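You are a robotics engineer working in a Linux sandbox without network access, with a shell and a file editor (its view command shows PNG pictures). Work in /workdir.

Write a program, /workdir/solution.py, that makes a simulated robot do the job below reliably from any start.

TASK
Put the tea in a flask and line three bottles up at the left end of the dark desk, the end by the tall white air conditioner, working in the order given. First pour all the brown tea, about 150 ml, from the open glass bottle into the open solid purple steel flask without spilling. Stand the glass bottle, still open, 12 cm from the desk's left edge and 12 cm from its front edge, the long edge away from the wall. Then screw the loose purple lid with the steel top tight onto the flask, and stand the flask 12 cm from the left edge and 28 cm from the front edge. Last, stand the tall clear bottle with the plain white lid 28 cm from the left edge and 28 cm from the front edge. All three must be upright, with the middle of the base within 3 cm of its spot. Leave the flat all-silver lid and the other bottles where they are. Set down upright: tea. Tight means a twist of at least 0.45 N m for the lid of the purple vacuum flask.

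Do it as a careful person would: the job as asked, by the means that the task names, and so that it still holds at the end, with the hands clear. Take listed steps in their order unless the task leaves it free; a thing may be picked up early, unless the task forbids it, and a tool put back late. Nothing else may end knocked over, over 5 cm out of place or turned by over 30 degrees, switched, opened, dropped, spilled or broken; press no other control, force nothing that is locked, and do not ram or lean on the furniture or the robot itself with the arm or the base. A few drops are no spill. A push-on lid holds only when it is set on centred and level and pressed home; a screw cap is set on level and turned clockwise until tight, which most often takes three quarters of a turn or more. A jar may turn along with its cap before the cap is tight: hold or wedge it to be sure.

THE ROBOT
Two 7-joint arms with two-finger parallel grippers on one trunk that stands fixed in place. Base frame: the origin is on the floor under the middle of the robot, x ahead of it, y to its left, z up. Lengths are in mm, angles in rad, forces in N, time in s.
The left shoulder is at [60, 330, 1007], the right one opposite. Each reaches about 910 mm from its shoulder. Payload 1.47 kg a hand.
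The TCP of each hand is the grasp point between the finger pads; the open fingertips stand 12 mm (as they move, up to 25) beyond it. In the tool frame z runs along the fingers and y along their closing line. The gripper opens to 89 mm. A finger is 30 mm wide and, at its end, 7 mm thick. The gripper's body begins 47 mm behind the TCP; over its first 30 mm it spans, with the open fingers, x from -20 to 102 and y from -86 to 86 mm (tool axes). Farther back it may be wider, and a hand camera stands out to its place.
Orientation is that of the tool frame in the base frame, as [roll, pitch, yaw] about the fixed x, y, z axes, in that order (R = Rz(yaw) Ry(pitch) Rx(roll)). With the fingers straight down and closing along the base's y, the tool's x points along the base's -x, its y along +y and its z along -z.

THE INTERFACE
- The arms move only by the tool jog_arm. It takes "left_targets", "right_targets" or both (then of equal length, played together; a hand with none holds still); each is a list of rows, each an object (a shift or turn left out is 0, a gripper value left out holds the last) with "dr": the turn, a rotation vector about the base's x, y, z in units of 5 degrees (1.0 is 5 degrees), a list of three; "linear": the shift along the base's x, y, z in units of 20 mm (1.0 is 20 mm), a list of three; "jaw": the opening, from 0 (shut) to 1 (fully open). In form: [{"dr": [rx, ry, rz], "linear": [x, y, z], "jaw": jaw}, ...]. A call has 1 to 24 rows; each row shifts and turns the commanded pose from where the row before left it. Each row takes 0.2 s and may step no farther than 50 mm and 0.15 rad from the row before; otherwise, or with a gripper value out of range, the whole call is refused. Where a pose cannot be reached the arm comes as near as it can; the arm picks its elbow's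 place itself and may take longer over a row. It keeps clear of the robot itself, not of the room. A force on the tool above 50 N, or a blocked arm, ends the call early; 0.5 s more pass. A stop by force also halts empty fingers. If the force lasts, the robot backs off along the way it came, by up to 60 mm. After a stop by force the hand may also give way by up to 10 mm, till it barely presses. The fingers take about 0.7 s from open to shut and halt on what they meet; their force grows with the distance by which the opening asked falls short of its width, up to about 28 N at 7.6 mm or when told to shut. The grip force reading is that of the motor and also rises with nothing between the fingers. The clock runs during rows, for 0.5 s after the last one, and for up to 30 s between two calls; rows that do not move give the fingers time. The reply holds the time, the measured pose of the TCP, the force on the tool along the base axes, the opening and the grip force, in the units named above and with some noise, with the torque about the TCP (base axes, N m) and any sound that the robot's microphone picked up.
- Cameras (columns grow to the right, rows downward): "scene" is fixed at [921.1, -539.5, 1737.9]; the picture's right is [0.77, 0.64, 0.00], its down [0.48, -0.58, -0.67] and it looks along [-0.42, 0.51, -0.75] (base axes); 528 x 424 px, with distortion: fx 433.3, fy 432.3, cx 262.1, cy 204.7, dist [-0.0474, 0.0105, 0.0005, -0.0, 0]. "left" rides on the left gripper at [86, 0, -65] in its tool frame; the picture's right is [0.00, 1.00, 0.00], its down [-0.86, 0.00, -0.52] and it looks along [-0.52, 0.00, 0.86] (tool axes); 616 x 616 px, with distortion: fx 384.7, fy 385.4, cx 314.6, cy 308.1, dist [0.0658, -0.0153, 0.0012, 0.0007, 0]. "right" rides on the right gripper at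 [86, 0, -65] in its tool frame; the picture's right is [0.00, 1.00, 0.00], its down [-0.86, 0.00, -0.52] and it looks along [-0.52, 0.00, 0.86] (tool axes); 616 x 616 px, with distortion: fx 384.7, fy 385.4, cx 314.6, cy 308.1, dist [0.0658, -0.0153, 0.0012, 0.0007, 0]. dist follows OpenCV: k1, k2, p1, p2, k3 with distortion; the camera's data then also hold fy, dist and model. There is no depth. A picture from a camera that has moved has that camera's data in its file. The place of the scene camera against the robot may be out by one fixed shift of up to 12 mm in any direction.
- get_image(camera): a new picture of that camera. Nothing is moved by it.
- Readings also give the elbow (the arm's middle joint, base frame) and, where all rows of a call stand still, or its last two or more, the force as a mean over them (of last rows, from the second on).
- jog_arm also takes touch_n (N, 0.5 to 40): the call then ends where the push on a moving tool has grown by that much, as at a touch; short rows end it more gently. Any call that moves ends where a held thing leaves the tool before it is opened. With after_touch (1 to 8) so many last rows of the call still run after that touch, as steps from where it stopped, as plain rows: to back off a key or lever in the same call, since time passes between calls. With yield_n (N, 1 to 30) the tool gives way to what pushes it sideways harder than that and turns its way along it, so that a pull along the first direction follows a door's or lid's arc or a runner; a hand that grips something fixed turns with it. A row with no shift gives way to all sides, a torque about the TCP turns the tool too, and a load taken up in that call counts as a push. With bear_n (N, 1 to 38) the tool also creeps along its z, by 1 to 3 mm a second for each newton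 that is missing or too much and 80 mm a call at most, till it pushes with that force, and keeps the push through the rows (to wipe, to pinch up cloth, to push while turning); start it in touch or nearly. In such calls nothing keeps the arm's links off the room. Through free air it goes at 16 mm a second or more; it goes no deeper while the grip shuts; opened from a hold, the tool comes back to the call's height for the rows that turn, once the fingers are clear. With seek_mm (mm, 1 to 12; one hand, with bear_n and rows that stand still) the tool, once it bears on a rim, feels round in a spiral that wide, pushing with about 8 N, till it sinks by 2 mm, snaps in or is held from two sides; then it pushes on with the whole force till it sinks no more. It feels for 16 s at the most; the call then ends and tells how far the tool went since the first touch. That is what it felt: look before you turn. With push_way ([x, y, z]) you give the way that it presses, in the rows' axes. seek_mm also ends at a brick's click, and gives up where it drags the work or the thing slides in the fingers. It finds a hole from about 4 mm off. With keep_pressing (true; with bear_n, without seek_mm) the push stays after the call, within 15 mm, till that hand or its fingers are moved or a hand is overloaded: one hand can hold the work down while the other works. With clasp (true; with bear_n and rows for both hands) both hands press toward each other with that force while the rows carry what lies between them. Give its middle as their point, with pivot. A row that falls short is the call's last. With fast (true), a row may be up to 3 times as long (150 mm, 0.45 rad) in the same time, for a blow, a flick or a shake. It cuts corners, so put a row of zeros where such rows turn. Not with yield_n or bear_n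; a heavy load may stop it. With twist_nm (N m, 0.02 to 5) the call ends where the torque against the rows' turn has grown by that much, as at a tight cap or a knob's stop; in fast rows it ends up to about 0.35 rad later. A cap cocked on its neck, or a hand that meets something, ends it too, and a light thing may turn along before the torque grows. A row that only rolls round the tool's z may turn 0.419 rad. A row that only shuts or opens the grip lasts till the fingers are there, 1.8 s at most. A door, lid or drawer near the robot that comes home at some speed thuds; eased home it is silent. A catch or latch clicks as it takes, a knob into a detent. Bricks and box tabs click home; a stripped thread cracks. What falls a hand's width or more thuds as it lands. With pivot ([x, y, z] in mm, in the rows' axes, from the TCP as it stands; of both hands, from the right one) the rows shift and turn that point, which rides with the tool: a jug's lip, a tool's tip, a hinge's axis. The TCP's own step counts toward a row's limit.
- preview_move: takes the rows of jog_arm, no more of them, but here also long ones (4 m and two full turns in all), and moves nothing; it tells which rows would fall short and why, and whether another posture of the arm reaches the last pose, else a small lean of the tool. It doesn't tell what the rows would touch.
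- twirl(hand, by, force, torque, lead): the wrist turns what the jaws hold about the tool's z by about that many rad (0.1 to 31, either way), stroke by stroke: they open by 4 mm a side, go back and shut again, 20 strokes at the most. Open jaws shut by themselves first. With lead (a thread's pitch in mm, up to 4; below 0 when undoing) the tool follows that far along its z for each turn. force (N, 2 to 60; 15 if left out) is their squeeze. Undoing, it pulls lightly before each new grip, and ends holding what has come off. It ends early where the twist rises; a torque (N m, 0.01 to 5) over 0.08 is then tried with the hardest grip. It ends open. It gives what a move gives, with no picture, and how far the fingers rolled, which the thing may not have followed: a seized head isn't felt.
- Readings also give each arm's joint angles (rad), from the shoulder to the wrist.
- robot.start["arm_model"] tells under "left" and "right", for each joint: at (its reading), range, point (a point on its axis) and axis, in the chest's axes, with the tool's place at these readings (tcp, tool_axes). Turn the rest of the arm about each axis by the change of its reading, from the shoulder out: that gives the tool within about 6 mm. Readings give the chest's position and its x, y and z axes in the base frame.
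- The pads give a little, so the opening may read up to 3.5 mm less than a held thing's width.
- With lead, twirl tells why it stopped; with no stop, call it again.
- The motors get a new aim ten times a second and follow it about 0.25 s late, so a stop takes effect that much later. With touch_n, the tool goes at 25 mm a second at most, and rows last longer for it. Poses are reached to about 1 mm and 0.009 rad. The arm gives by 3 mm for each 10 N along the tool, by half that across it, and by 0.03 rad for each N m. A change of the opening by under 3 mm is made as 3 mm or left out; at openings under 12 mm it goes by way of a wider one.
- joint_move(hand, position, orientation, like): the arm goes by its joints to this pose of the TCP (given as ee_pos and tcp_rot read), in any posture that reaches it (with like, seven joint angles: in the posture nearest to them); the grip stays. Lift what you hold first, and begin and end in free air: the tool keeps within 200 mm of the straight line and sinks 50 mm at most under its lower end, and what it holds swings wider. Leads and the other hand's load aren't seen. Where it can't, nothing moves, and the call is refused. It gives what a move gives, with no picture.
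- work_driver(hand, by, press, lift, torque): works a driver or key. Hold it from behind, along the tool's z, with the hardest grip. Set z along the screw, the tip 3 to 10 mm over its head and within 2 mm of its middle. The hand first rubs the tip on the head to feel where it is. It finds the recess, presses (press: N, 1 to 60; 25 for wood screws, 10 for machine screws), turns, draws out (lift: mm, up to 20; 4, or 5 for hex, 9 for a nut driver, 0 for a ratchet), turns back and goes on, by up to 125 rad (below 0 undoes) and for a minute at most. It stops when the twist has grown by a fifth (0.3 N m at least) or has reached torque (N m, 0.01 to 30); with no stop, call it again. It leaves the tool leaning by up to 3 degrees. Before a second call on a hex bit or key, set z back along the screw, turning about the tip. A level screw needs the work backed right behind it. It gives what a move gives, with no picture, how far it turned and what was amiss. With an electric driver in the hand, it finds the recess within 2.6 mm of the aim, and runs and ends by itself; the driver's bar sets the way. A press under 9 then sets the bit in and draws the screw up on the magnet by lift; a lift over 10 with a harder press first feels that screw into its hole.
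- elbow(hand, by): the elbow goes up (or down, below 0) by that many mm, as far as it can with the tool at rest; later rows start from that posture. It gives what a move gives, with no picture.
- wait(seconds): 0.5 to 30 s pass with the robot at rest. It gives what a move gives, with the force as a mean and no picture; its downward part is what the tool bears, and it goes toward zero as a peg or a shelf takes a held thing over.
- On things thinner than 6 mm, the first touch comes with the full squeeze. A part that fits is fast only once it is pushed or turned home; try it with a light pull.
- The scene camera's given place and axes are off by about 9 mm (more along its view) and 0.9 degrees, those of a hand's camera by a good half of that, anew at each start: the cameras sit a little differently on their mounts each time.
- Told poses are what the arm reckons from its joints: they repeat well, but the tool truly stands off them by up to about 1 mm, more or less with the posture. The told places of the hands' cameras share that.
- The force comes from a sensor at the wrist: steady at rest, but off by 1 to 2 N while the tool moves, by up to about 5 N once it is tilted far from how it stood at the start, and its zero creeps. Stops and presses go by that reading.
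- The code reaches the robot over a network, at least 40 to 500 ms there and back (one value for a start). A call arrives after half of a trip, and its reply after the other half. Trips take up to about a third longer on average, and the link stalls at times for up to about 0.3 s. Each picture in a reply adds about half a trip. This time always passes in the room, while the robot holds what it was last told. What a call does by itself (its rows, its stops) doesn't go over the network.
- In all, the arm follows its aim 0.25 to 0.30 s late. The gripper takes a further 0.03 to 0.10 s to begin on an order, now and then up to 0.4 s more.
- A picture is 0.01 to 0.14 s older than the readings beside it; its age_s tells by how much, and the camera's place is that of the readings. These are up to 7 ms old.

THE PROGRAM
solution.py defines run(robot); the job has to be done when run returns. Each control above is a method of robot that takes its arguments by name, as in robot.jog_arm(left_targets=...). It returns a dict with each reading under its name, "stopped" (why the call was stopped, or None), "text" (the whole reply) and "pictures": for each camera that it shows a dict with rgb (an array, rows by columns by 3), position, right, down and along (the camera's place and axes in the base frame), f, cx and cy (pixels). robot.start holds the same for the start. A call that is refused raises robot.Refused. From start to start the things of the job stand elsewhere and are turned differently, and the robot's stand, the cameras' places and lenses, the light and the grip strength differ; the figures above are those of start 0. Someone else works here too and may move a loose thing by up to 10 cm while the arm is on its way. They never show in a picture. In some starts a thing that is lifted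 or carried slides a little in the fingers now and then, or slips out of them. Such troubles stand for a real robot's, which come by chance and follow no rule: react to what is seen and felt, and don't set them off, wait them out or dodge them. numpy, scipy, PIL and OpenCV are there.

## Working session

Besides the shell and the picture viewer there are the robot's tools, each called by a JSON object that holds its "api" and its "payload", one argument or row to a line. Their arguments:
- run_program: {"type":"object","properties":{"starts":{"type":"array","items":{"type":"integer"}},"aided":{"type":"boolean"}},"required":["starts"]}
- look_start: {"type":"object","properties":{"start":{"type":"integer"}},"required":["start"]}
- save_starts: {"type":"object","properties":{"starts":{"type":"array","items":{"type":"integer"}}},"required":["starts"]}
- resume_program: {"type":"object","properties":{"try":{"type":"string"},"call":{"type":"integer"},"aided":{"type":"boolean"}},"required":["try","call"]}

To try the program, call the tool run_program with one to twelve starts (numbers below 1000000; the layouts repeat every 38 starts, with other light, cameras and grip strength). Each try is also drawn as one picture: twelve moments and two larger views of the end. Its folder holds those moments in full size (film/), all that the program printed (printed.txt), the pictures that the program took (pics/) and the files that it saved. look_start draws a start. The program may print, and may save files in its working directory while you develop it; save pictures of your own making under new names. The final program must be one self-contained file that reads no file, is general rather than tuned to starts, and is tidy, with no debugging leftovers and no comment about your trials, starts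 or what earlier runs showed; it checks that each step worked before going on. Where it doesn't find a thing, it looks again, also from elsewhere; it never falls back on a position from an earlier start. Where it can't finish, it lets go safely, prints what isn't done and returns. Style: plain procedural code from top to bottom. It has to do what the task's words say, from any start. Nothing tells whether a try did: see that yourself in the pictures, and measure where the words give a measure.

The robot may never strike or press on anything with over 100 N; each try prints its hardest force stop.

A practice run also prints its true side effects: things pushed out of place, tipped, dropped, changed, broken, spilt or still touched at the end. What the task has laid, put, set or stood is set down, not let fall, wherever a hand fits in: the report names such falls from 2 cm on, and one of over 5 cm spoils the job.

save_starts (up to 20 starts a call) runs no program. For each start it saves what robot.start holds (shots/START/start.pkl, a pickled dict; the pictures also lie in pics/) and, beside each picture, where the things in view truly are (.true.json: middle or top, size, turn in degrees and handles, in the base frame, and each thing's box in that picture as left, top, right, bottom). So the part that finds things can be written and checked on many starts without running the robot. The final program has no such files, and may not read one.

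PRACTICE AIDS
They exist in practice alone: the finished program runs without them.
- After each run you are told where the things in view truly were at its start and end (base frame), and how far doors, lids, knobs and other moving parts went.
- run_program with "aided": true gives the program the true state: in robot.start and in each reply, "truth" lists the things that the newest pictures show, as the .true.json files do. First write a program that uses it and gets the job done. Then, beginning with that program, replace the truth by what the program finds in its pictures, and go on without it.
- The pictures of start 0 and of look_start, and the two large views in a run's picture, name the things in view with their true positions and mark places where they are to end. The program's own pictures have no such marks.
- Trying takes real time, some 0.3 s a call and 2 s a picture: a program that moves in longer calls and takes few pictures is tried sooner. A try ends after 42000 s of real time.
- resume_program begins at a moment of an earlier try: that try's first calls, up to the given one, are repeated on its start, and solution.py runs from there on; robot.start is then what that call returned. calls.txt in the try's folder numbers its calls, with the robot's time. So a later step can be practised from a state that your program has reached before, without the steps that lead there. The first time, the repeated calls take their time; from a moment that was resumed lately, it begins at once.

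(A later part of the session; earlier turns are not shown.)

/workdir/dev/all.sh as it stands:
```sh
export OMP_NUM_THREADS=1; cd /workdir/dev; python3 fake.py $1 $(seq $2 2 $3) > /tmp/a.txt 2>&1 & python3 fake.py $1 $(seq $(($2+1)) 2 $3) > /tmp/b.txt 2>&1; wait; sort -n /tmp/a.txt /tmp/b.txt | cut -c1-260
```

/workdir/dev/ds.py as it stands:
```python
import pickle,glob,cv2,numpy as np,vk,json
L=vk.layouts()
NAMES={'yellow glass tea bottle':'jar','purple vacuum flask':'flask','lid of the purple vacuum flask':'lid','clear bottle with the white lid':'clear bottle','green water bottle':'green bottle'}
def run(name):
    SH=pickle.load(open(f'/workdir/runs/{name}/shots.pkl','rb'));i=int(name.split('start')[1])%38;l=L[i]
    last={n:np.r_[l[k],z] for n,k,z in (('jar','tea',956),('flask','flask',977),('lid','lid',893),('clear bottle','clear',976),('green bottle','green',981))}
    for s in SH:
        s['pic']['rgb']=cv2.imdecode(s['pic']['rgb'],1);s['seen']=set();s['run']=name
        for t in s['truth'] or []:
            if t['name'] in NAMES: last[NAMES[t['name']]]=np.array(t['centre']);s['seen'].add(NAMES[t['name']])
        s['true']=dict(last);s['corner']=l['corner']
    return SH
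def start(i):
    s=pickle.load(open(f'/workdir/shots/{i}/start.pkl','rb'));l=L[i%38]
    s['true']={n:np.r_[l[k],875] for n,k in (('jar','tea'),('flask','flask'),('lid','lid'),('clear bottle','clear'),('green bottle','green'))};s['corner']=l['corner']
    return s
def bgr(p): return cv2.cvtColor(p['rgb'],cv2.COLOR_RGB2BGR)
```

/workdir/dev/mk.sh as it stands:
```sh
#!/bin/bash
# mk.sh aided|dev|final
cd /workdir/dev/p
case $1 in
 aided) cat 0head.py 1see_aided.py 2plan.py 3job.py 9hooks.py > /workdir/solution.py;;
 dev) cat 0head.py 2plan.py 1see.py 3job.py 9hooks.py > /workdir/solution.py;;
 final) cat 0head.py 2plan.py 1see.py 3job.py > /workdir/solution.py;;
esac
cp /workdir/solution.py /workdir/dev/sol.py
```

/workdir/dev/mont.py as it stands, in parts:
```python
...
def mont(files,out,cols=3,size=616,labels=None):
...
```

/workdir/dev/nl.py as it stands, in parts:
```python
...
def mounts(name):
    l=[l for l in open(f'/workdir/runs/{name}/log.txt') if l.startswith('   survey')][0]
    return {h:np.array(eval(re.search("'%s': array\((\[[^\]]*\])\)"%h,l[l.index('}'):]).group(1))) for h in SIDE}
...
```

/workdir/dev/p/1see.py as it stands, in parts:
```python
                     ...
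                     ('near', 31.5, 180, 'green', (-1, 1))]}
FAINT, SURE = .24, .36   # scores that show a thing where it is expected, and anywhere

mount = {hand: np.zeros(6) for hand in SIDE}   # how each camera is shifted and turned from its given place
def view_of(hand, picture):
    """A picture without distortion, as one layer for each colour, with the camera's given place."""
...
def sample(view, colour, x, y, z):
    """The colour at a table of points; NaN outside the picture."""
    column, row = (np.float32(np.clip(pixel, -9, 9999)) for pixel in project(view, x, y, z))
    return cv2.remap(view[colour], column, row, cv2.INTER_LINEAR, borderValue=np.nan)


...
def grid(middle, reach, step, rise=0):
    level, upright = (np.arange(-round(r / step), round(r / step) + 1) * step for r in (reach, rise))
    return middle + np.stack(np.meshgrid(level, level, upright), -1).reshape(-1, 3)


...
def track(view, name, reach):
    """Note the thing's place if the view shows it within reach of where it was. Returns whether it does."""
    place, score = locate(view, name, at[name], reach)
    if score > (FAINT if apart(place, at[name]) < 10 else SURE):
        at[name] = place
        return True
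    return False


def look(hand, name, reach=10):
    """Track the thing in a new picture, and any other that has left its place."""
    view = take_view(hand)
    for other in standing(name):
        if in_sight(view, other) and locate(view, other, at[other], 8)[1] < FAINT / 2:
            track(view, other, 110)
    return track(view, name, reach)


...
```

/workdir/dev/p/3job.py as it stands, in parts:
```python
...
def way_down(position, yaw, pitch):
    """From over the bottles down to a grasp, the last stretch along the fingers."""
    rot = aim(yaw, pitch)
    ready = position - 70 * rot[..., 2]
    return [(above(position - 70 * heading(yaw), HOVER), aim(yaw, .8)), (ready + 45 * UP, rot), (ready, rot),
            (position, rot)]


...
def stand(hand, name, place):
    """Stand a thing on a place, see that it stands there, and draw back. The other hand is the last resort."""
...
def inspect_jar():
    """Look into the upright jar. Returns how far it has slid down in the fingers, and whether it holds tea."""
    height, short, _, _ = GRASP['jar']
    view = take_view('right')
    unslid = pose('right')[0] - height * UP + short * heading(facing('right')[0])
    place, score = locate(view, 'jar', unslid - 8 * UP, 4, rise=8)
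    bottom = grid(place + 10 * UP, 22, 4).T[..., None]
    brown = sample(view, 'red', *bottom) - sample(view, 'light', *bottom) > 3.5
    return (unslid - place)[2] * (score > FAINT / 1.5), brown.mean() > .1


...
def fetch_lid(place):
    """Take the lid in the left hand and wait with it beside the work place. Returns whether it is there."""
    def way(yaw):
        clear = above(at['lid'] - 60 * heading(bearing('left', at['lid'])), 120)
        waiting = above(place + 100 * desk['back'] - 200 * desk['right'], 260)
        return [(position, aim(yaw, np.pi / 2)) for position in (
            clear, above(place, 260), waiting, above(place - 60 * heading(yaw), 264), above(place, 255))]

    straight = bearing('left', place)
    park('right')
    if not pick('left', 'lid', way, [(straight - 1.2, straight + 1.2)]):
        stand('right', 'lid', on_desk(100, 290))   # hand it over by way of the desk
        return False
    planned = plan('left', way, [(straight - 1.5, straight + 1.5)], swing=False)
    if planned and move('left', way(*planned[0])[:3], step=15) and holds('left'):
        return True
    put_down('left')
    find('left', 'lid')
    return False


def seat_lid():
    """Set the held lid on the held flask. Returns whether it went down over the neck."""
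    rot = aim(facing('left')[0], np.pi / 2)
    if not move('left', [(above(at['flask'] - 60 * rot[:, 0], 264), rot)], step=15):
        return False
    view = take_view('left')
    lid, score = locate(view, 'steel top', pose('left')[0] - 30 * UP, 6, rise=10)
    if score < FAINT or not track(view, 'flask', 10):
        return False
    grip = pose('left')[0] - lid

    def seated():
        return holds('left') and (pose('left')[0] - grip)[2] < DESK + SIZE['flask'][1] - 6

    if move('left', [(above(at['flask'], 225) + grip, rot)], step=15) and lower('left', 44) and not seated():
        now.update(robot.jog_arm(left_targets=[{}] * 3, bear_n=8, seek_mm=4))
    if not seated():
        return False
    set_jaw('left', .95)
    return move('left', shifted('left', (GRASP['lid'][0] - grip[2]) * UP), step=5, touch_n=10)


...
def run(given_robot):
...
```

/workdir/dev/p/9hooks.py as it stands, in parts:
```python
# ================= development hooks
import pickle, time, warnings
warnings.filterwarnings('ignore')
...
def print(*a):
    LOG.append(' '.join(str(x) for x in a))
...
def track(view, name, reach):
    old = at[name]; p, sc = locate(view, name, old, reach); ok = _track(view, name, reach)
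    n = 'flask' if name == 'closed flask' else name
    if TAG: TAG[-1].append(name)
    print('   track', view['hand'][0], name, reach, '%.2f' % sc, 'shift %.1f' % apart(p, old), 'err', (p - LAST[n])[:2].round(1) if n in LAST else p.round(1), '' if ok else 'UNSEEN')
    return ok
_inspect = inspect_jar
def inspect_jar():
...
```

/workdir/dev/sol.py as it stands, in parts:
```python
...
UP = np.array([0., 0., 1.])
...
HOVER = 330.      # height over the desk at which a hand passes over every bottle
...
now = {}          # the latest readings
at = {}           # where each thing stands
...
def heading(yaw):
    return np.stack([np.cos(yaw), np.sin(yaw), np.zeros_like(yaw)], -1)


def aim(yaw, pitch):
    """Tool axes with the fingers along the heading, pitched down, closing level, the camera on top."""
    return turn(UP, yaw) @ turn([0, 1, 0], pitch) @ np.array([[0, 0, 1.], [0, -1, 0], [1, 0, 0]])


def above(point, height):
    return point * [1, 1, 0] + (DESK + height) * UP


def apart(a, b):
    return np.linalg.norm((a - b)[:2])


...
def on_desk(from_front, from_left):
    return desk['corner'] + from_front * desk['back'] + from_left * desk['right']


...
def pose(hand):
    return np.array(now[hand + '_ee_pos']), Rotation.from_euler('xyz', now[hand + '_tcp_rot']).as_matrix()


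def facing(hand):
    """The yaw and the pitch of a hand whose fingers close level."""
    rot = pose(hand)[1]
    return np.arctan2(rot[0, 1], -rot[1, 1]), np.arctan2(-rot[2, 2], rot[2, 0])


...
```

```bash
cd /workdir/dev; python3 - <<'E'
s=open('p/1see.py').read()
s=s.replace("FAINT, SURE = .24, .36   # scores that show a thing where it is expected, and anywhere","FAINT, SURE = .15, .36   # scores that show a thing just where it is expected, and anywhere")
s=s.replace("if score > (FAINT if apart(place, at[name]) < 10 else SURE):","if score > np.interp(apart(place, at[name]), (3, 15), (FAINT, SURE)):")
s=s.replace("[1] < FAINT / 2:","[1] < FAINT:")
open('p/1see.py','w').write(s)
s=open('p/3job.py').read()
s=s.replace("(score > FAINT / 1.5)","(score > FAINT)")
s=s.replace("if score < FAINT or not track","if score < SURE or not track")
open('p/3job.py','w').write(s)
s=open('p/9hooks.py').read()
s=s.replace("_inspect = inspect_jar","""_locate = locate
def locate(view, name, place, reach, rise=0):
    r = _locate(view, name, place, reach, rise)
    if rise: print('   locate', name, (r[0] - place).round(1), '%.2f' % r[1])
    return r
_inspect = inspect_jar""")
s=s.replace("'' if ok else 'UNSEEN')","'' if ok else 'UNSEEN' if reach != 110 or 'find' == sys._getframe(2).f_code.co_name else 'unseen')").replace("import pickle, time, warnings","import pickle, time, warnings, sys")
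open('p/9hooks.py','w').write(s)
E
cat > st.py <<'E'
from nl import *
for name in ['012_start16','012_start20','012_start23']:
    SH=ds.run(name);mount.update(mounts(name))
    for s in SH:
        if 'seat_lid' in s['tag'][0]:
            v=view_of(s['cam'],s['pic']);p=np.array(s['r']['left_ee_pos'])-30*UP
            r=locate(v,'steel top',p,6,rise=10);print(name,r[0]-p,r[1],s['true']['lid']-p)
        if 'inspect' in s['tag'][0]:
            v=view_of(s['cam'],s['pic']);now.update(s['r']);unslid = pose('right')[0] - 95 * UP + 8 * heading(facing('right')[0])
            place, score = locate(v, 'jar', unslid - 8 * UP, 4, rise=8)
            bottom = grid(place + 10 * UP, 22, 4).T[..., None]
            brown = sample(v, 'red', *bottom) - sample(v, 'light', *bottom)
            print(name,'jar',place-unslid,s['true']['jar']-81*UP-unslid,'%.2f'%score,(brown>3.5).mean(),np.percentile(brown,[10,50,90]))
E
python3 st.py 2>&1 | grep -v -e Warn -e return; grep -A3 "twirl\|screw_lid" /workdir/runs/012_start20/log.txt | cut -c1-330
```

```text
012_start16 jar [ 1.8 -2.9 -2.3] [ 1.91 -0.74  0.1 ] 0.39 0.46153846153846156 [-0.78  2.12  5.07]
012_start16 jar [ 2.2 -2.5 -2.2] [ 2.31 -0.35 -0.5 ] 0.36 0.0 [-0.68  0.91  1.85]
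012_start16 [0.  1.5 3.8] 0.4051504135131836 [-0.4  2.3 23. ]
012_start20 jar [ 2.  -0.9 -2.7] [ 1.8  -0.61 -1.1 ] 0.34 0.5502958579881657 [-0.36  5.22  6.06]
012_start20 jar [ 2.4 -0.7 -3.3] [ 2.21  0.31 -1.1 ] 0.29 0.0 [-0.34  1.39  1.92]
012_start20 [-1.4 -1.8  4.1] 0.41717549848059815 [ 1.  -0.9 23.2]
012_start23 jar [ 3.2  0.  -2. ] [ 1.94  0.82 -0.3 ] 0.47 0.22485207100591717 [0.59 2.83 5.92]
012_start23 jar [ 2.7  0.  -2.2] [1.73 0.44 0.3 ] 0.39 0.01775147928994083 [0.86 2.13 2.86]
012_start23 [-0.4 -2.4  4.9] 0.41198836142818135 [-0.3  0.1 22.6]
121 close_flask>screw_lid l t314 [522.0, 27.0, 1088.4] q [0.5, 0.3, 0.1, 1.3, -0.1, 1.5, 0.3] F [-0.6, 0.5, 0.4] w 84.8 T [-0.08, -0.09, -0.01] [-0.12, -0.01, -0.09] 6.004 fingers rolled: 6.004 strokes: 4
      ~ lid [ 523.   27. 1081.] tilt 0 yaw -71.0  in l [ 1.  -0.2  7.4] 
122 close_flask>screw_lid l t334 [522.8, 25.5, 1085.3] q [0.2, 0.3, 0.5, 1.4, -0.1, 1.5, -2.5] F [-0.3, 0.1, 0.6] w 84.8 T [-0.02, -0.05, -0.01] [-0.17, 0.0, -0.09] 6.004 fingers rolled: 6.004 strokes: 3
      ~ lid [ 523.   25. 1077.] tilt 0 yaw -55.0  in l [-0.1 -0.5  8.3] in r [125.3   0.4 -16. ] 
123 close_flask>screw_lid l t357 [522.1, 24.6, 1086.7] q [0.5, 0.3, 0.1, 1.4, -0.0, 1.5, 0.9] F [-0.3, 0.6, 0.5] w 84.8 T [-0.1, -0.05, -0.01] [-0.04, 0.13, -0.13] 0.628 fingers rolled: 0.628 strokes: 2 stopped: the twist at the wrist rose to the torque asked for
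      ~ flask [523.  24. 977.] tilt 0 yaw 132.0  in l [ -0.3   1.  109.7] in r [26.1  0.   0.5] 
124 close_flask>let_go>set_jaw l t358 [522.1, 24.6, 1086.7] q [0.5, 0.3, 0.1, 1.4, -0.0, 1.5, 0.9] F [-0.3, 0.5, 0.6] w 88.8
125 close_flask>let_go>move l t362 [521.3, 24.5, 1156.7] q [0.5, 0.4, 0.1, 1.0, -0.1, 1.8, 0.9] F [-0.6, 0.5, 0.7] w 88.8
```

```bash
cd /workdir; bash dev/mk.sh dev; timeout 560 bash dev/all.sh m 0 23
```

```text
0 Reason: the clear bottle could not be stood in its place. 34s fails 18 [('moved', np.str_('clear bottle'), [68.0, 18.0])] {}
1 ok 32s fails 0 [('moved', np.str_('flask'), [60.0, 77.0])] {}
2 ok 34s fails 1 [('moved', np.str_('clear bottle'), [29.0, -66.0])] {}
3 ok 35s fails 0 [('moved', np.str_('clear bottle'), [23.0, -66.0])] {}
4 ok 36s fails 0 [('moved', np.str_('lid'), [25.0, -71.0])] {}
5 ok 37s fails 0 [('moved', np.str_('lid'), [-26.0, -57.0])] {}
6 Reason: the lid could not be stood in its place. 60s fails 21 [('moved', np.str_('flask'), [-50.0, 54.0])] {}
7 ok 30s fails 0 [('moved', np.str_('clear bottle'), [-22.0, 65.0])] {}
8 ok 35s fails 0 [('moved', np.str_('lid'), [64.0, -66.0])] {}
9 ok 43s fails 0 [('moved', np.str_('flask'), [95.0, 16.0])] {}
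10 ok 32s fails 0 [('moved', np.str_('clear bottle'), [33.0, -60.0])] {}
11 ok 41s fails 0 [('moved', np.str_('jar'), [-64.0, -48.0])] {}
12 ok 31s fails 0 [('moved', np.str_('lid'), [36.0, 91.0])] {}
13 Reason: the clear bottle could not be stood in its place. 37s fails 19 [('moved', np.str_('clear bottle'), [36.0, -87.0])] {}
14 ok 38s fails 0 [('moved', np.str_('jar'), [-59.0, -74.0])] {}
15 ok 32s fails 0 [('moved', np.str_('clear bottle'), [-52.0, 77.0])] {}
16 ok 32s fails 0 [('moved', np.str_('lid'), [36.0, 85.0])] {}
17 ok 34s fails 0 [('moved', np.str_('lid'), [16.0, 73.0])] {}
18 Reason: the clear bottle could not be stood in its place. 44s fails 18 [('moved', np.str_('clear bottle'), [-17.0, 87.0])] {}
19 ok 28s fails 0 [('moved', np.str_('lid'), [-15.0, 96.0])] {}
20 Reason: the clear bottle could not be stood in its place. 40s fails 18 [('moved', np.str_('clear bottle'), [56.0, 54.0])] {}
21 Reason: the lid could not be stood in its place. 53s fails 21 [('moved', np.str_('flask'), [-88.0, 45.0])] {}
22 Reason: the clear bottle could not be stood in its place. 43s fails 18 [('moved', np.str_('clear bottle'), [58.0, 36.0])] {}
23 ok 34s fails 0 [('moved', np.str_('jar'), [-61.0, -62.0])] {}
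```

```bash
cd /workdir/dev; python3 - <<'E'
s=open('p/3job.py').read()
s=s.replace("if score < SURE or not track","if score < FAINT or not track")
s=s.replace("""    return [(above(position - 70 * heading(yaw), HOVER), aim(yaw, .8)), (ready + 45 * UP, rot), (ready, rot),
            (position, rot)]""","""    hover = above(position - 70 * heading(yaw), HOVER), aim(yaw, min(pitch + .4, .8))
    return [hover, (ready + 45 * UP, rot), (ready, rot), (position, rot)]""")
s=s.replace("""        stand('right', 'lid', on_desk(100, 290))   # hand it over by way of the desk
""","""        if apart(at['lid'], at['flask']) < 130:
            stand('right', 'flask', on_desk(230, 330))   # make room for the hand
        else:
            stand('right', 'lid', on_desk(100, 290))     # hand it over by way of the desk
""")
open('p/3job.py','w').write(s)
E
cd ..; bash dev/mk.sh dev; cd dev; export OMP_NUM_THREADS=1; (python3 fake.py m 0 6 13 18 > /tmp/a.txt 2>&1 & python3 fake.py m 20 21 22 > /tmp/b.txt 2>&1; wait; cat /tmp/a.txt /tmp/b.txt | cut -c1-250)
```

```text
0 ok 28s fails 0 [('moved', np.str_('clear bottle'), [68.0, 18.0])] {}
6 ok 46s fails 3 [('moved', np.str_('flask'), [-50.0, 54.0])] {}
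13 ok 27s fails 0 [('moved', np.str_('clear bottle'), [62.0, 33.0])] {}
18 ok 30s fails 0 [('moved', np.str_('clear bottle'), [-17.0, 87.0])] {}
20 ok 27s fails 0 [('moved', np.str_('clear bottle'), [56.0, 54.0])] {}
21 ok 32s fails 3 [('moved', np.str_('flask'), [-88.0, 45.0])] {}
22 ok 23s fails 0 [('moved', np.str_('clear bottle'), [58.0, 36.0])] {}
```

```bash
cd /workdir; timeout 1500 bash dev/all.sh ms 38 75 | sed 's/np.str_//g' | grep -v "^[0-9]* ok .* fails 0 .*{}"
```

```text
Still running in the background as job /tmp/bash_jobs.1000/b317e72980ac (pid 5103).
```

```bash
cat /tmp/bash_jobs.1000/b317e72980ac/stdout
```

```text
41 ok 41s fails 3 [('moved', ('lid'), [-8.0, -84.0]), ('slip', 'clear bottle')] {}
43 ok 47s fails 3 [('moved', ('lid'), [2.0, -69.0]), ('slip', 'lid')] {}
44 ok 34s fails 0 [('moved', ('lid'), [28.0, 62.0]), ('slip', 'jar')] {'r::put_down:[ 552. -200.]': -11}
52 ok 30s fails 0 [('slip', 'lid'), ('moved', ('clear bottle'), [-82.0, -11.0])] {'r::pick:[668. -61.]': -1, 'r::bring:[668. -61.]': -1, 'r:flask:bring:[668. -61.]': -1}
54 ok 37s fails 0 [('moved', ('flask'), [71.0, 39.0]), ('slip', 'jar')] {'r::put_down:[ 585. -212.]': -11}
61 ok 37s fails 3 [('moved', ('flask'), [-81.0, 35.0]), ('slip', 'flask')] {}
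65 ok 32s fails 0 [('moved', ('jar'), [65.0, -24.0]), ('slip', 'jar')] {'r::put_down:[ 572. -353.]': -32}
```

{"api": "run_program", "payload": {
  "starts": [14,24,25,26,27,28,29,30],
  "aided": true
}}

```text
start 14: the program ran to its end; ended at 484 s after 193 calls; force stops 0; side effects: none; picture: runs/013_start14/film.png
truly, at the start (base frame, mm): yellow glass tea bottle middle [587.0, -269.0, 956.0], turned -21.0 degrees; purple vacuum flask middle [557.0, -60.0, 977.0], turned 26.0 degrees; desk top [696.0, -300.0, 875.0], turned -90.0 degrees; clear bottle with the white lid middle [750.0, -50.0, 976.0], turned -90.0 degrees; lid of the purple vacuum flask middle [420.0, -80.0, 893.0], turned -90.0 degrees
truly, at the end (base frame, mm): yellow glass tea bottle middle [457.0, 282.0, 956.0], turned 28.0 degrees; purple vacuum flask middle [620.0, 283.0, 977.0], turned 83.0 degrees; desk top [696.0, -300.0, 875.0], turned -90.0 degrees; clear bottle with the white lid middle [618.0, 122.0, 976.0], turned -72.0 degrees; yellow straw cap middle [515.0, -749.0, 1099.0], turned -156.0 degrees; lid of the lamb bottle middle [511.0, -751.0, 994.0], turned -156.0 degrees; lid of the green water bottle middle [640.0, -389.0, 1077.0], turned -82.0 degrees; strap of the lamb bottle middle [461.0, -773.0, 982.0]; lid of the purple vacuum flask middle [620.0, 283.0, 1077.0], turned -45.0 degrees; wrist strap of the lilac bottle middle [668.0, -590.0, 1013.0]; lid of the yellow glass tea bottle middle [450.0, -400.0, 886.0], turned -90.0 degrees
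truly, parts that move: catch button of the pink jug slides from 0 (shut) to 3 (open) mm: -0 at the start, -0 to -0 on the way, -0 at the end; stiff carrying ring of the black bottle turns from -14 (shut) to 90 (open) degrees: -14.5 at the start, -14.5 to -14.5 on the way, -14.5 at the end; stiff handle of the pink jug turns from -30 (shut) to 90 (open) degrees: -30.9 at the start, -30.9 to -30.9 on the way, -30.9 at the end; flip cover of the pink jug turns from 0 (shut) to 125 (open) degrees: 0.2 at the start, 0.2 to 0.2 on the way, 0.2 at the end
   track l jar 110 0.11 shift 83.5 err [-60.1 -56.3] UNSEEN

start 24: the program ran to its end; ended at 241 s after 113 calls; force stops 0; side effects: none; picture: runs/013_start24/film.png
truly, at the start (base frame, mm): yellow glass tea bottle middle [533.0, -295.0, 956.0], turned -100.0 degrees; purple vacuum flask middle [512.0, -75.0, 977.0], turned -92.0 degrees; desk top [646.0, -350.0, 875.0], turned -90.0 degrees; clear bottle with the white lid middle [700.0, -100.0, 976.0], turned -90.0 degrees; lid of the purple vacuum flask middle [370.0, -130.0, 893.0], turned -90.0 degrees
truly, at the end (base frame, mm): yellow glass tea bottle middle [417.0, 230.0, 956.0], turned -30.0 degrees; purple vacuum flask middle [512.0, -75.0, 977.0], turned -92.0 degrees; desk top [646.0, -350.0, 875.0], turned -90.0 degrees; clear bottle with the white lid middle [700.0, -100.0, 976.0], turned -90.0 degrees; lid of the green water bottle middle [590.0, -439.0, 1077.0], turned -82.0 degrees; yellow straw cap middle [465.0, -799.0, 1099.0], turned -156.0 degrees; lid of the lamb bottle middle [461.0, -801.0, 994.0], turned -156.0 degrees; lid of the lilac water bottle middle [654.0, -633.0, 1077.0], turned -168.0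 degrees; wrist strap of the lilac bottle middle [618.0, -640.0, 1013.0]; lid of the yellow glass tea bottle middle [400.0, -450.0, 886.0], turned -90.0 degrees; green water bottle middle [589.0, -434.0, 981.0], turned -82.0 degrees; strap of the lamb bottle middle [411.0, -823.0, 982.0]
truly, parts that move: catch button of the pink jug slides from 0 (shut) to 3 (open) mm: -0 at the start, -0 to -0 on the way, -0 at the end; stiff carrying ring of the black bottle turns from -14 (shut) to 90 (open) degrees: -14.5 at the start, -14.5 to -14.5 on the way, -14.5 at the end; stiff handle of the pink jug turns from -30 (shut) to 90 (open) degrees: -30.9 at the start, -30.9 to -30.9 on the way, -30.9 at the end; flip cover of the pink jug turns from 0 (shut) to 125 (open) degrees: 0.2 at the start, 0.2 to 0.2 on the way, 0.2 at the end
95 close_flask>fetch_lid>move l t198 [381.7, -75.7, 1068.7] q [0.8, 0.1, 0.1, 1.6, -0.0, 1.4, 0.2] F [-0.2, 0.1, -0.5] w 0.0 stopped in row 13 (left hand): the held thing left the tool
   track l lid 110 0.19 shift 53.0 err [4.5 2.8] UNSEEN
   track l lid 320 0.19 shift 54.2 err [2.7 5.3] UNSEEN
   track l lid 320 0.19 shift 52.2 err [-0.5  4.8] UNSEEN
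   track l lid 320 0.20 shift 55.1 err [7.4 3.4] UNSEEN
   track l lid 320 0.18 shift 54.2 err [7.2 2.5] UNSEEN

start 25: the program ran to its end; ended at 499 s after 192 calls; force stops 0; side effects: none; picture: runs/013_start25/film.png
truly, at the start (base frame, mm): yellow glass tea bottle middle [654.0, -319.0, 956.0], turned 167.0 degrees; purple vacuum flask middle [583.0, -129.0, 977.0], turned 4.0 degrees; clear bottle with the white lid middle [800.0, -100.0, 976.0], turned -90.0 degrees; lid of the purple vacuum flask middle [470.0, -130.0, 893.0], turned -90.0 degrees
truly, at the end (base frame, mm): yellow glass tea bottle middle [511.0, 233.0, 956.0], turned -149.0 degrees; purple vacuum flask middle [669.0, 233.0, 977.0], turned 58.0 degrees; desk top [746.0, -350.0, 875.0], turned -90.0 degrees; clear bottle with the white lid middle [670.0, 73.0, 976.0], turned -70.0 degrees; lid of the green water bottle middle [690.0, -439.0, 1077.0], turned -82.0 degrees
truly, parts that move: catch button of the pink jug slides from 0 (shut) to 3 (open) mm: -0 at the start, -0 to -0 on the way, -0 at the end; stiff handle of the pink jug turns from -30 (shut) to 90 (open) degrees: -30.9 at the start, -30.9 to -30.9 on the way, -30.9 at the end; stiff carrying ring of the black bottle turns from -14 (shut) to 90 (open) degrees: -14.5 at the start, -14.5 to -14.5 on the way, -14.5 at the end; flip cover of the pink jug turns from 0 (shut) to 125 (open) degrees: 0.2 at the start, 0.2 to 0.2 on the way, 0.2 at the end

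start 26: the program ran to its end; ended at 550 s after 216 calls; force stops 0; side effects: coral flask tipped; white bottle tipped; picture: runs/013_start26/film.png
truly, at the start (base frame, mm): yellow glass tea bottle middle [603.0, -354.0, 956.0], turned -85.0 degrees; purple vacuum flask middle [566.0, -121.0, 977.0], turned 114.0 degrees; clear bottle with the white lid middle [750.0, -150.0, 976.0], turned -90.0 degrees; lid of the purple vacuum flask middle [420.0, -180.0, 893.0], turned -90.0 degrees
truly, at the end (base frame, mm): yellow glass tea bottle middle [465.0, 181.0, 956.0], turned -38.0 degrees; purple vacuum flask middle [625.0, 180.0, 977.0], turned 155.0 degrees; desk top [696.0, -400.0, 875.0], turned -90.0 degrees; clear bottle with the white lid middle [727.0, -464.0, 915.0], turned 178.0 degrees; lid of the green water bottle middle [640.0, -489.0, 1077.0], turned -82.0 degrees; yellow straw cap middle [515.0, -849.0, 1099.0], turned -156.0 degrees; lid of the yellow glass tea bottle middle [450.0, -500.0, 886.0], turned -90.0 degrees; lid of the lamb bottle middle [511.0, -851.0, 994.0], turned -156.0 degrees
truly, parts that move: catch button of the pink jug slides from 0 (shut) to 3 (open) mm: -0 at the start, -0 to -0 on the way, -0 at the end; stiff carrying ring of the black bottle turns from -14 (shut) to 90 (open) degrees: -14.5 at the start, -14.5 to -14.5 on the way, -14.5 at the end; stiff handle of the pink jug turns from -30 (shut) to 90 (open) degrees: -30.9 at the start, -30.9 to -30.9 on the way, -30.9 at the end; flip cover of the pink jug turns from 0 (shut) to 125 (open) degrees: 0.2 at the start, 0.2 to 0.2 on the way, 0.2 at the end
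      ~ clear bottle [ 724. -254. 1010.] tilt 27 yaw -166.0  FREE
      ~ clear bottle [ 755. -158. 1020.] tilt 13 yaw -145.0  FREE
   track r clear bottle 110 0.22 shift 12.2 err [-15.9  14.2] UNSEEN
      ~ clear bottle [ 657. -298. 1066.] tilt 24 yaw 150.0  FREE
      ~ clear bottle [ 660. -281. 1060.] tilt 25 yaw 158.0  FREE
      ~ clear bottle [ 696. -175. 1060.] tilt 15 yaw -152.0  FREE

start 27: the program ran to its end; ended at 498 s after 212 calls; force stops 0; side effects: none; picture: runs/013_start27/film.png
truly, at the start (base frame, mm): yellow glass tea bottle middle [552.0, -358.0, 956.0], turned -111.0 degrees; purple vacuum flask middle [504.0, -179.0, 977.0], turned -45.0 degrees; desk top [646.0, -400.0, 875.0], turned -90.0 degrees; clear bottle with the white lid middle [700.0, -150.0, 976.0], turned -90.0 degrees; lid of the purple vacuum flask middle [370.0, -180.0, 893.0], turned -90.0 degrees
truly, at the end (base frame, mm): yellow glass tea bottle middle [414.0, 181.0, 956.0], turned -70.0 degrees; purple vacuum flask middle [572.0, 183.0, 977.0], turned 2.0 degrees; desk top [646.0, -400.0, 875.0], turned -90.0 degrees; clear bottle with the white lid middle [570.0, 21.0, 976.0], turned -69.0 degrees; lid of the green water bottle middle [590.0, -489.0, 1077.0], turned -82.0 degrees; wrist strap of the green bottle middle [595.0, -525.0, 1013.0]; lid of the yellow glass tea bottle middle [400.0, -500.0, 886.0], turned -90.0 degrees; green water bottle middle [589.0, -484.0, 981.0], turned -82.0 degrees; wrist strap of the lilac bottle middle [618.0, -690.0, 1013.0]
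truly, parts that move: catch button of the pink jug slides from 0 (shut) to 3 (open) mm: -0 at the start, -0 to -0 on the way, -0 at the end; flip cover of the pink jug turns from 0 (shut) to 125 (open) degrees: 0.2 at the start, 0.2 to 0.2 on the way, 0.2 at the end; stiff carrying ring of the black bottle turns from -14 (shut) to 90 (open) degrees: -14.5 at the start, -14.5 to -14.5 on the way, -14.5 at the end; stiff handle of the pink jug turns from -30 (shut) to 90 (open) degrees: -30.9 at the start, -30.9 to -30.9 on the way, -30.9 at the end

start 28: the program ran to its end; ended at 513 s after 192 calls; force stops 0; side effects: none; picture: runs/013_start28/film.png
truly, at the start (base frame, mm): yellow glass tea bottle middle [626.0, -212.0, 956.0], turned 93.0 degrees; purple vacuum flask middle [600.0, -90.0, 977.0], turned -90.0 degrees; desk top [746.0, -350.0, 875.0], turned -90.0 degrees; clear bottle with the white lid middle [800.0, -100.0, 976.0], turned -90.0 degrees; lid of the purple vacuum flask middle [470.0, -130.0, 893.0], turned -90.0 degrees
truly, at the end (base frame, mm): yellow glass tea bottle middle [517.0, 231.0, 956.0], turned 112.0 degrees; purple vacuum flask middle [681.0, 227.0, 977.0], turned -40.0 degrees; desk top [746.0, -350.0, 875.0], turned -90.0 degrees; clear bottle with the white lid middle [677.0, 67.0, 976.0], turned -70.0 degrees
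truly, parts that move: catch button of the pink jug slides from 0 (shut) to 3 (open) mm: -0 at the start, -0 to -0 on the way, -0 at the end; stiff handle of the pink jug turns from -30 (shut) to 90 (open) degrees: -30.9 at the start, -30.9 to -30.9 on the way, -30.9 at the end; flip cover of the pink jug turns from 0 (shut) to 125 (open) degrees: 0.2 at the start, 0.2 to 0.2 on the way, 0.2 at the end; stiff carrying ring of the black bottle turns from -14 (shut) to 90 (open) degrees: -14.5 at the start, -14.5 to -14.5 on the way, -14.5 at the end

start 29: the program ran to its end; ended at 483 s after 192 calls; force stops 0; side effects: none; picture: runs/013_start29/film.png
truly, at the start (base frame, mm): yellow glass tea bottle middle [660.0, -264.0, 956.0], turned 2.0 degrees; purple vacuum flask middle [585.0, -118.0, 977.0], turned -84.0 degrees; desk top [746.0, -350.0, 875.0], turned -90.0 degrees; clear bottle with the white lid middle [800.0, -100.0, 976.0], turned -90.0 degrees; yellow straw cap middle [565.0, -799.0, 1099.0], turned -156.0 degrees
truly, at the end (base frame, mm): yellow glass tea bottle middle [515.0, 232.0, 956.0], turned 42.0 degrees; purple vacuum flask middle [677.0, 231.0, 977.0], turned -41.0 degrees; desk top [746.0, -350.0, 875.0], turned -90.0 degrees; clear bottle with the white lid middle [674.0, 67.0, 976.0], turned -71.0 degrees; yellow straw cap middle [565.0, -799.0, 1099.0], turned -156.0 degrees; lid of the green water bottle middle [690.0, -439.0, 1077.0], turned -82.0 degrees; lid of the lamb bottle middle [561.0, -801.0, 994.0], turned -156.0 degrees
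truly, parts that move: catch button of the pink jug slides from 0 (shut) to 3 (open) mm: -0 at the start, -0 to -0 on the way, -0 at the end; stiff handle of the pink jug turns from -30 (shut) to 90 (open) degrees: -30.9 at the start, -30.9 to -30.9 on the way, -30.9 at the end; flip cover of the pink jug turns from 0 (shut) to 125 (open) degrees: 0.2 at the start, 0.2 to 0.2 on the way, 0.2 at the end; stiff carrying ring of the black bottle turns from -14 (shut) to 90 (open) degrees: -14.5 at the start, -14.5 to -14.5 on the way, -14.5 at the end

start 30: the program ran to its end; ended at 541 s after 193 calls; force stops 0; side effects: none; picture: runs/013_start30/film.png
truly, at the start (base frame, mm): yellow glass tea bottle middle [586.0, -223.0, 956.0], turned -29.0 degrees; purple vacuum flask middle [547.0, -99.0, 977.0], turned -104.0 degrees; desk top [696.0, -350.0, 875.0], turned -90.0 degrees; clear bottle with the white lid middle [750.0, -100.0, 976.0], turned -90.0 degrees; lid of the purple vacuum flask middle [420.0, -130.0, 893.0], turned -90.0 degrees
truly, at the end (base frame, mm): yellow glass tea bottle middle [465.0, 231.0, 956.0], turned 32.0 degrees; purple vacuum flask middle [625.0, 229.0, 977.0], turned -57.0 degrees; desk top [696.0, -350.0, 875.0], turned -90.0 degrees; clear bottle with the white lid middle [623.0, 69.0, 976.0], turned -72.0 degrees; lid of the lamb bottle middle [511.0, -801.0, 994.0], turned -156.0 degrees; lid of the yellow glass tea bottle middle [450.0, -450.0, 886.0], turned -90.0 degrees
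truly, parts that move: catch button of the pink jug slides from 0 (shut) to 3 (open) mm: -0 at the start, -0 to -0 on the way, -0 at the end; stiff handle of the pink jug turns from -30 (shut) to 90 (open) degrees: -30.9 at the start, -30.9 to -30.9 on the way, -30.9 at the end; stiff carrying ring of the black bottle turns from -14 (shut) to 90 (open) degrees: -14.5 at the start, -14.5 to -14.5 on the way, -14.5 at the end; flip cover of the pink jug turns from 0 (shut) to 125 (open) degrees: 0.2 at the start, 0.2 to 0.2 on the way, 0.2 at the end
```

```bash
cd /workdir; grep -n "" runs/013_start26/log.txt | sed -n '/closed flask 110/,$p' | cut -d: -f2- | sed 's/ q \[[^]]*\]//' | cut -c1-230 | head -90
```

```text
   track l closed flask 110 0.61 shift 1.1 err [-0.6 -1.1] 
   plan left pick [-1.31 -0.9 ] 2.6s
156 bring>pick>swing_to l t422 [468.1, 48.8, 1204.7] F [0.9, -0.3, 0.5] w 88.8
157 pick>swing_to>move l t423 [468.9, 49.8, 1205.1] F [0.7, -0.2, 0.6] w 88.8
   track l closed flask 10 0.56 shift 0.5 err [-0.4 -0.6] 
159 pick>approach>move l t425 [471.2, 43.3, 1193.3] F [1.0, 0.0, 0.7] w 88.8
   track l closed flask 10 0.56 shift 0.2 err [-0.2 -0.6] 
161 pick>approach>move l t427 [472.7, 35.0, 1180.1] F [0.6, -0.1, 0.6] w 88.8
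   track l closed flask 10 0.56 shift 0.0 err [-0.2 -0.6] 
163 pick>approach>move l t429 [475.7, 27.3, 1166.4] F [0.5, -0.2, 0.5] w 88.8
   track l closed flask 10 0.61 shift 0.4 err [-0.4 -1. ] 
165 pick>approach>move l t432 [474.6, 25.9, 1121.6] F [0.6, 0.1, 0.8] w 88.8
   track l closed flask 10 0.58 shift 0.2 err [-0.4 -1.2] 
167 pick>approach>move l t436 [486.5, -18.4, 1069.4] F [0.3, 0.0, 0.4] w 88.8
168 bring>pick>pause l t438 [486.8, -18.4, 1069.9] F [0.6, -0.3, 0.5] w 88.8
169 bring>pick>set_jaw l t440 [487.2, -17.9, 1070.2] F [1.0, 0.2, 3.1] w 68.0
170 bring>pick>move l t442 [487.8, -17.7, 1084.4] F [0.7, -0.3, -3.5] w 68.0
      ~ flask [488. -20. 991.] tilt 0 yaw 129.0  in l [-59.7   0.2  71.9] 
      ~ lid [ 488.  -20. 1091.] tilt 0 yaw -79.0  in l [ 6.   0.4 -3.5] 
171 bring>pick>pause l t443 [487.6, -17.9, 1084.2] F [0.7, -0.3, -3.6] w 68.0
   plan left carry [-0.86  0.  ] 0.4s
172 bring>carry>move l t454 [621.7, 181.3, 1094.7] F [-0.3, -0.5, -3.1] w 68.0
      ~ flask [ 624.  180. 1002.] tilt 1 yaw 155.0  in l [-59.3  -0.4  71.3] 
      ~ lid [ 623.  180. 1102.] tilt 1 yaw -53.0  in l [ 6.2 -0.2 -4.3] 
173 carry>lower>move l t458 [621.8, 180.9, 1070.2] F [0.1, -0.7, -1.4] w 68.0 stopped in row 16 (left hand): TOUCH
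      ~ flask [624. 180. 977.] tilt 1 yaw 155.0  in l [-59.9  -0.7  71.4] 
      ~ lid [ 623.  179. 1077.] tilt 1 yaw -53.0  in l [ 6.2  0.3 -3.6] 
174 stand>let_go>set_jaw l t460 [621.8, 180.9, 1070.4] F [-0.1, -0.5, 0.9] w 88.8
      ~ lid [ 625.  180. 1077.] tilt 0 yaw -53.0  in l [ 6.4 -1.9 -3.1] 
175 stand>let_go>move l t463 [590.6, 215.9, 1122.8] F [-0.2, -0.1, 1.0] w 88.8
176 stand>let_go>move l t465 [575.9, 233.4, 1205.0] F [-0.2, -0.4, 1.0] w 88.8
   track l closed flask 110 0.56 shift 1.4 err [-0.  -0.5] 
   plan left park [-0.4   1.36] 0.7s
178 stand>park>swing_to l t468 [339.2, 530.7, 1304.7] F [-0.8, -0.4, 0.0] w 88.8
179 park>swing_to>move l t469 [340.8, 528.9, 1305.1] F [-0.5, 0.1, 0.1] w 88.8
   plan right pick [0.73 1.07] 2.2s
180 bring>pick>swing_to r t475 [693.2, -200.4, 1204.9] F [0.3, -0.8, -0.6] w 88.8
181 pick>swing_to>move r t477 [693.4, -200.0, 1205.2] F [0.7, -0.2, -0.3] w 88.8
   track r clear bottle 10 0.44 shift 1.9 err [ 0.4 -1.1] 
183 pick>approach>move r t480 [693.3, -200.1, 1149.1] F [0.7, -0.6, -0.4] w 88.8
   track r clear bottle 10 0.47 shift 0.0 err [ 0.4 -1.1] 
185 pick>approach>move r t484 [693.3, -202.4, 1084.1] F [0.5, -0.8, -0.2] w 88.8
   track r clear bottle 10 0.48 shift 0.0 err [ 0.4 -1.1] 
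187 pick>approach>move r t488 [693.0, -202.3, 1019.3] F [0.8, -0.7, -0.2] w 88.8
   track r clear bottle 10 0.33 shift 0.3 err [ 0.6 -0.9] 
189 pick>approach>move r t491 [693.0, -200.8, 973.6] F [0.4, -0.4, -0.2] w 88.8
   track r clear bottle 10 0.40 shift 0.7 err [ 1.1 -0.4] 
191 pick>approach>move r t495 [746.0, -154.6, 967.3] F [0.6, -0.5, 0.1] w 88.8
192 bring>pick>pause r t497 [745.9, -155.0, 967.3] F [0.4, -0.5, -0.4] w 88.8
193 bring>pick>set_jaw r t499 [746.0, -155.3, 967.1] F [0.4, -1.1, -0.3] w 76.8
194 bring>pick>move r t501 [746.2, -155.4, 982.7] F [0.5, -0.6, -4.9] w 76.8
      ~ clear bottle [ 750. -152.  980.] tilt 0 yaw -90.0  in r [-2.2  0.   5.3] 
195 bring>pick>pause r t502 [746.2, -155.3, 982.6] F [0.5, -0.7, -4.9] w 76.8
   plan right carry [ 1.02 -0.11] 0.3s
196 bring>carry>move r t504 [743.3, -150.4, 995.6] F [0.1, 0.7, -0.5] w 76.0 stopped in row 3 (right hand): TOUCH
      ~ clear bottle [ 747. -147.  976.] tilt 0 yaw -92.0  in r [-19.   -0.6   6.8] 
   plan right carry [ 0.7 -0. ] 0.3s
197 put_down>carry>move r t506 [744.7, -153.2, 995.8] F [0.0, -0.8, -0.8] w 76.0 stopped in row 3 (right hand): TOUCH
      ~ clear bottle [ 749. -150.  976.] tilt 0 yaw -90.0  in r [-19.2   0.1   7.3] 
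198 put_down>lower>move r t508 [745.2, -152.1, 995.7] F [0.6, -1.0, -2.5] w 76.0 stopped in row 3 (right hand): TOUCH
199 put_down>let_go>set_jaw r t510 [745.0, -152.2, 993.2] F [0.5, -1.0, 0.0] w 88.8
200 put_down>let_go>move r t513 [689.6, -195.4, 999.6] F [0.5, -0.4, -0.4] w 88.8
201 put_down>let_go>move r t516 [690.6, -196.1, 1204.1] F [0.3, -1.5, -5.7] w 88.8
      ~ clear bottle [ 724. -254. 1010.] tilt 27 yaw -166.0  FREE
      ~ clear bottle [ 755. -158. 1020.] tilt 13 yaw -145.0  FREE
   track r clear bottle 110 0.22 shift 12.2 err [-15.9  14.2] UNSEEN
   plan right face [0.41] 0.3s
203 face><genexpr>>swing_to r t519 [640.2, -197.6, 1255.4] F [0.0, -1.6, -4.5] w 88.8
      ~ clear bottle [ 657. -298. 1066.] tilt 24 yaw 150.0  FREE
204 <genexpr>>swing_to>move r t520 [639.9, -196.2, 1254.9] F [0.1, -1.7, -4.5] w 88.8
      ~ clear bottle [ 660. -281. 1060.] tilt 25 yaw 158.0  FREE
      ~ clear bottle [ 696. -175. 1060.] tilt 15 yaw -152.0  FREE
   track r clear bottle 320 0.34 shift 385.7 err [-250.7  262.3] UNSEEN
   plan right face [0.91] 0.4s
206 face><genexpr>>swing_to r t525 [627.3, -305.6, 1253.9] F [0.2, 0.6, -4.9] w 88.0
      ~ clear bottle [ 677. -271. 1057.] tilt 13 yaw -125.0  FREE
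207 <genexpr>>swing_to>move r t526 [626.4, -306.3, 1254.2] F [0.8, 0.9, -5.1] w 88.0
      ~ clear bottle [ 693. -285. 1055.] tilt 14 yaw -148.0  FREE
      ~ clear bottle [ 764. -381.  981.] tilt 25 yaw -175.0  FREE
   track r clear bottle 320 0.34 shift 338.5 err [217.3 479.4] UNSEEN
   plan right face [-0.39] 0.4s
209 face><genexpr>>swing_to r t533 [565.7, -72.4, 1255.2] F [0.4, 0.3, 0.1] w 88.8 heard: thud, thud
      ~ clear bottle [ 727. -464.  915.] tilt 89 yaw 178.0  FREE
210 <genexpr>>swing_to>move r t534 [565.5, -72.5, 1255.2] F [1.0, 0.0, -0.1] w 88.8
   track r clear bottle 320 0.24 shift 308.1 err [36.3  7.3] UNSEEN
   plan right face [0.22] 0.4s
212 face><genexpr>>swing_to r t539 [730.5, -152.8, 1255.2] F [0.3, -0.1, -0.1] w 88.8
213 <genexpr>>swing_to>move r t540 [731.1, -153.8, 1255.1] F [0.6, -0.3, 0.3] w 88.8
   track r clear bottle 320 0.31 shift 305.9 err [ 1. 10.] UNSEEN
Not done: stand the clear bottle, check the three spots. Reason: the clear bottle is not to be seen standing on the desk.
```

```bash
cd /workdir; sed -n '/^88 /,$p' runs/013_start24/log.txt | sed 's/ q \[[^]]*\]//' | cut -c1-230 | head -50
```

```text
88 pick>approach>move l t186 [370.2, -131.8, 970.1] F [-0.1, -0.3, -0.3] w 88.9
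   track l lid 10 0.37 shift 0.0 err [-0.2 -1.7] 
90 pick>approach>move l t190 [369.9, -131.4, 899.1] F [-0.3, 0.0, 0.0] w 88.9
91 fetch_lid>pick>pause l t191 [369.9, -131.3, 899.5] F [-0.4, 0.2, -0.1] w 88.9
92 fetch_lid>pick>set_jaw l t192 [370.2, -131.2, 900.0] F [-0.3, 0.1, -0.1] w 68.4
93 fetch_lid>pick>move l t194 [370.2, -131.6, 915.2] F [-0.5, 0.1, -0.9] w 68.4
      ~ lid [ 370. -131.  908.] tilt 0 yaw -90.0  in l [-0.5 -0.4  7.2] 
94 fetch_lid>pick>pause l t195 [370.2, -131.6, 915.2] F [-0.3, 0.1, -0.8] w 68.4
   plan left fetch_lid [-0.7] 0.4s
95 close_flask>fetch_lid>move l t198 [381.7, -75.7, 1068.7] F [-0.2, 0.1, -0.5] w 0.0 stopped in row 13 (left hand): the held thing left the tool
      ~ lid [381. -92. 896.] tilt 174 yaw 114.0  
96 put_down>let_go>set_jaw l t200 [381.8, -75.6, 1068.6] F [-0.2, 0.1, -0.3] w 88.4
      ~ lid [394. -90. 893.] tilt 180 yaw 149.0  
97 put_down>let_go>move l t203 [381.9, -75.5, 1138.1] F [-0.4, 0.1, -0.4] w 88.4
98 put_down>let_go>move l t206 [327.0, -30.7, 1205.0] F [-0.9, 1.6, -0.2] w 88.4
   track l lid 110 0.19 shift 53.0 err [4.5 2.8] UNSEEN
   plan left face [-1.13] 0.4s
100 face><genexpr>>swing_to l t210 [319.1, -23.0, 1255.3] F [-1.1, 1.4, 0.1] w 88.4
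101 <genexpr>>swing_to>move l t211 [317.3, -23.4, 1255.5] F [-1.3, 1.4, 0.2] w 88.4
   track l lid 320 0.19 shift 54.2 err [2.7 5.3] UNSEEN
   plan left face None 0.2s
   plan left face None 0.2s
   plan left face None 0.2s
   plan left face [-0.68] 0.3s
103 face><genexpr>>swing_to l t216 [214.5, -5.6, 1254.9] F [-1.0, 1.5, -0.3] w 88.4
104 <genexpr>>swing_to>move l t216 [214.4, -5.7, 1255.1] F [-1.0, 1.5, -0.4] w 88.4
   track l lid 320 0.19 shift 52.2 err [-0.5  4.8] UNSEEN
   plan left face [-1.69] 0.5s
106 face><genexpr>>swing_to l t228 [393.7, 66.8, 1255.0] F [-1.6, 1.4, 0.2] w 88.4
107 <genexpr>>swing_to>move l t229 [393.8, 66.8, 1255.0] F [-1.6, 1.3, 0.1] w 88.4
   track l lid 320 0.20 shift 55.1 err [7.4 3.4] UNSEEN
   plan left face [-1.13] 0.2s
109 face><genexpr>>swing_to l t236 [361.1, -113.1, 1254.9] F [-1.4, 1.6, 0.0] w 88.4
110 <genexpr>>swing_to>move l t236 [361.8, -114.1, 1255.1] F [-1.4, 1.5, 0.0] w 88.4
   track l lid 320 0.18 shift 54.2 err [7.2 2.5] UNSEEN
Not done: close the flask, stand the flask, stand the clear bottle, check the three spots. Reason: the lid is not to be seen standing on the desk.
   plan left park [-0.03  1.6 ] 0.5s
112 park>swing_to l t241 [339.8, 530.6, 1305.5] F [-0.4, -0.3, -0.7] w 88.4
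113 park>swing_to>move l t241 [340.0, 528.9, 1304.9] F [-1.0, 0.5, 0.1] w 88.4
```

```bash
cd /workdir/dev; python3 - <<'E'
import ds,mont
ims=[];labs=[]
SH=ds.run('013_start26')
for s in SH:
    if s['n'] in (184,188,190,202,205): ims.append(ds.bgr(s['pic']));labs.append(str(s['n']))
SH=ds.run('013_start24')
for s in SH:
    if s['n'] in (99,102,111): ims.append(ds.bgr(s['pic']));labs.append('24 '+str(s['n']))
mont.mont(ims,'z.png',4,450,labs)
E
cd ..; grep -H "left the tool\|heard" runs/*/log.txt | sed 's/ q \[[^]]*\]//' | cut -c1-200
```

```text
runs/010_start2/log.txt:99 close_flask>move l t202 [385.1, -81.3, 1000.0] F [-0.3, 0.1, 0.2] w 0.0 stopped in row 8 (left hand): the held thing left the tool
runs/013_start24/log.txt:95 close_flask>fetch_lid>move l t198 [381.7, -75.7, 1068.7] F [-0.2, 0.1, -0.5] w 0.0 stopped in row 13 (left hand): the held thing left the tool
runs/013_start26/log.txt:209 face><genexpr>>swing_to r t533 [565.7, -72.4, 1255.2] F [0.4, 0.3, 0.1] w 88.8 heard: thud, thud
```

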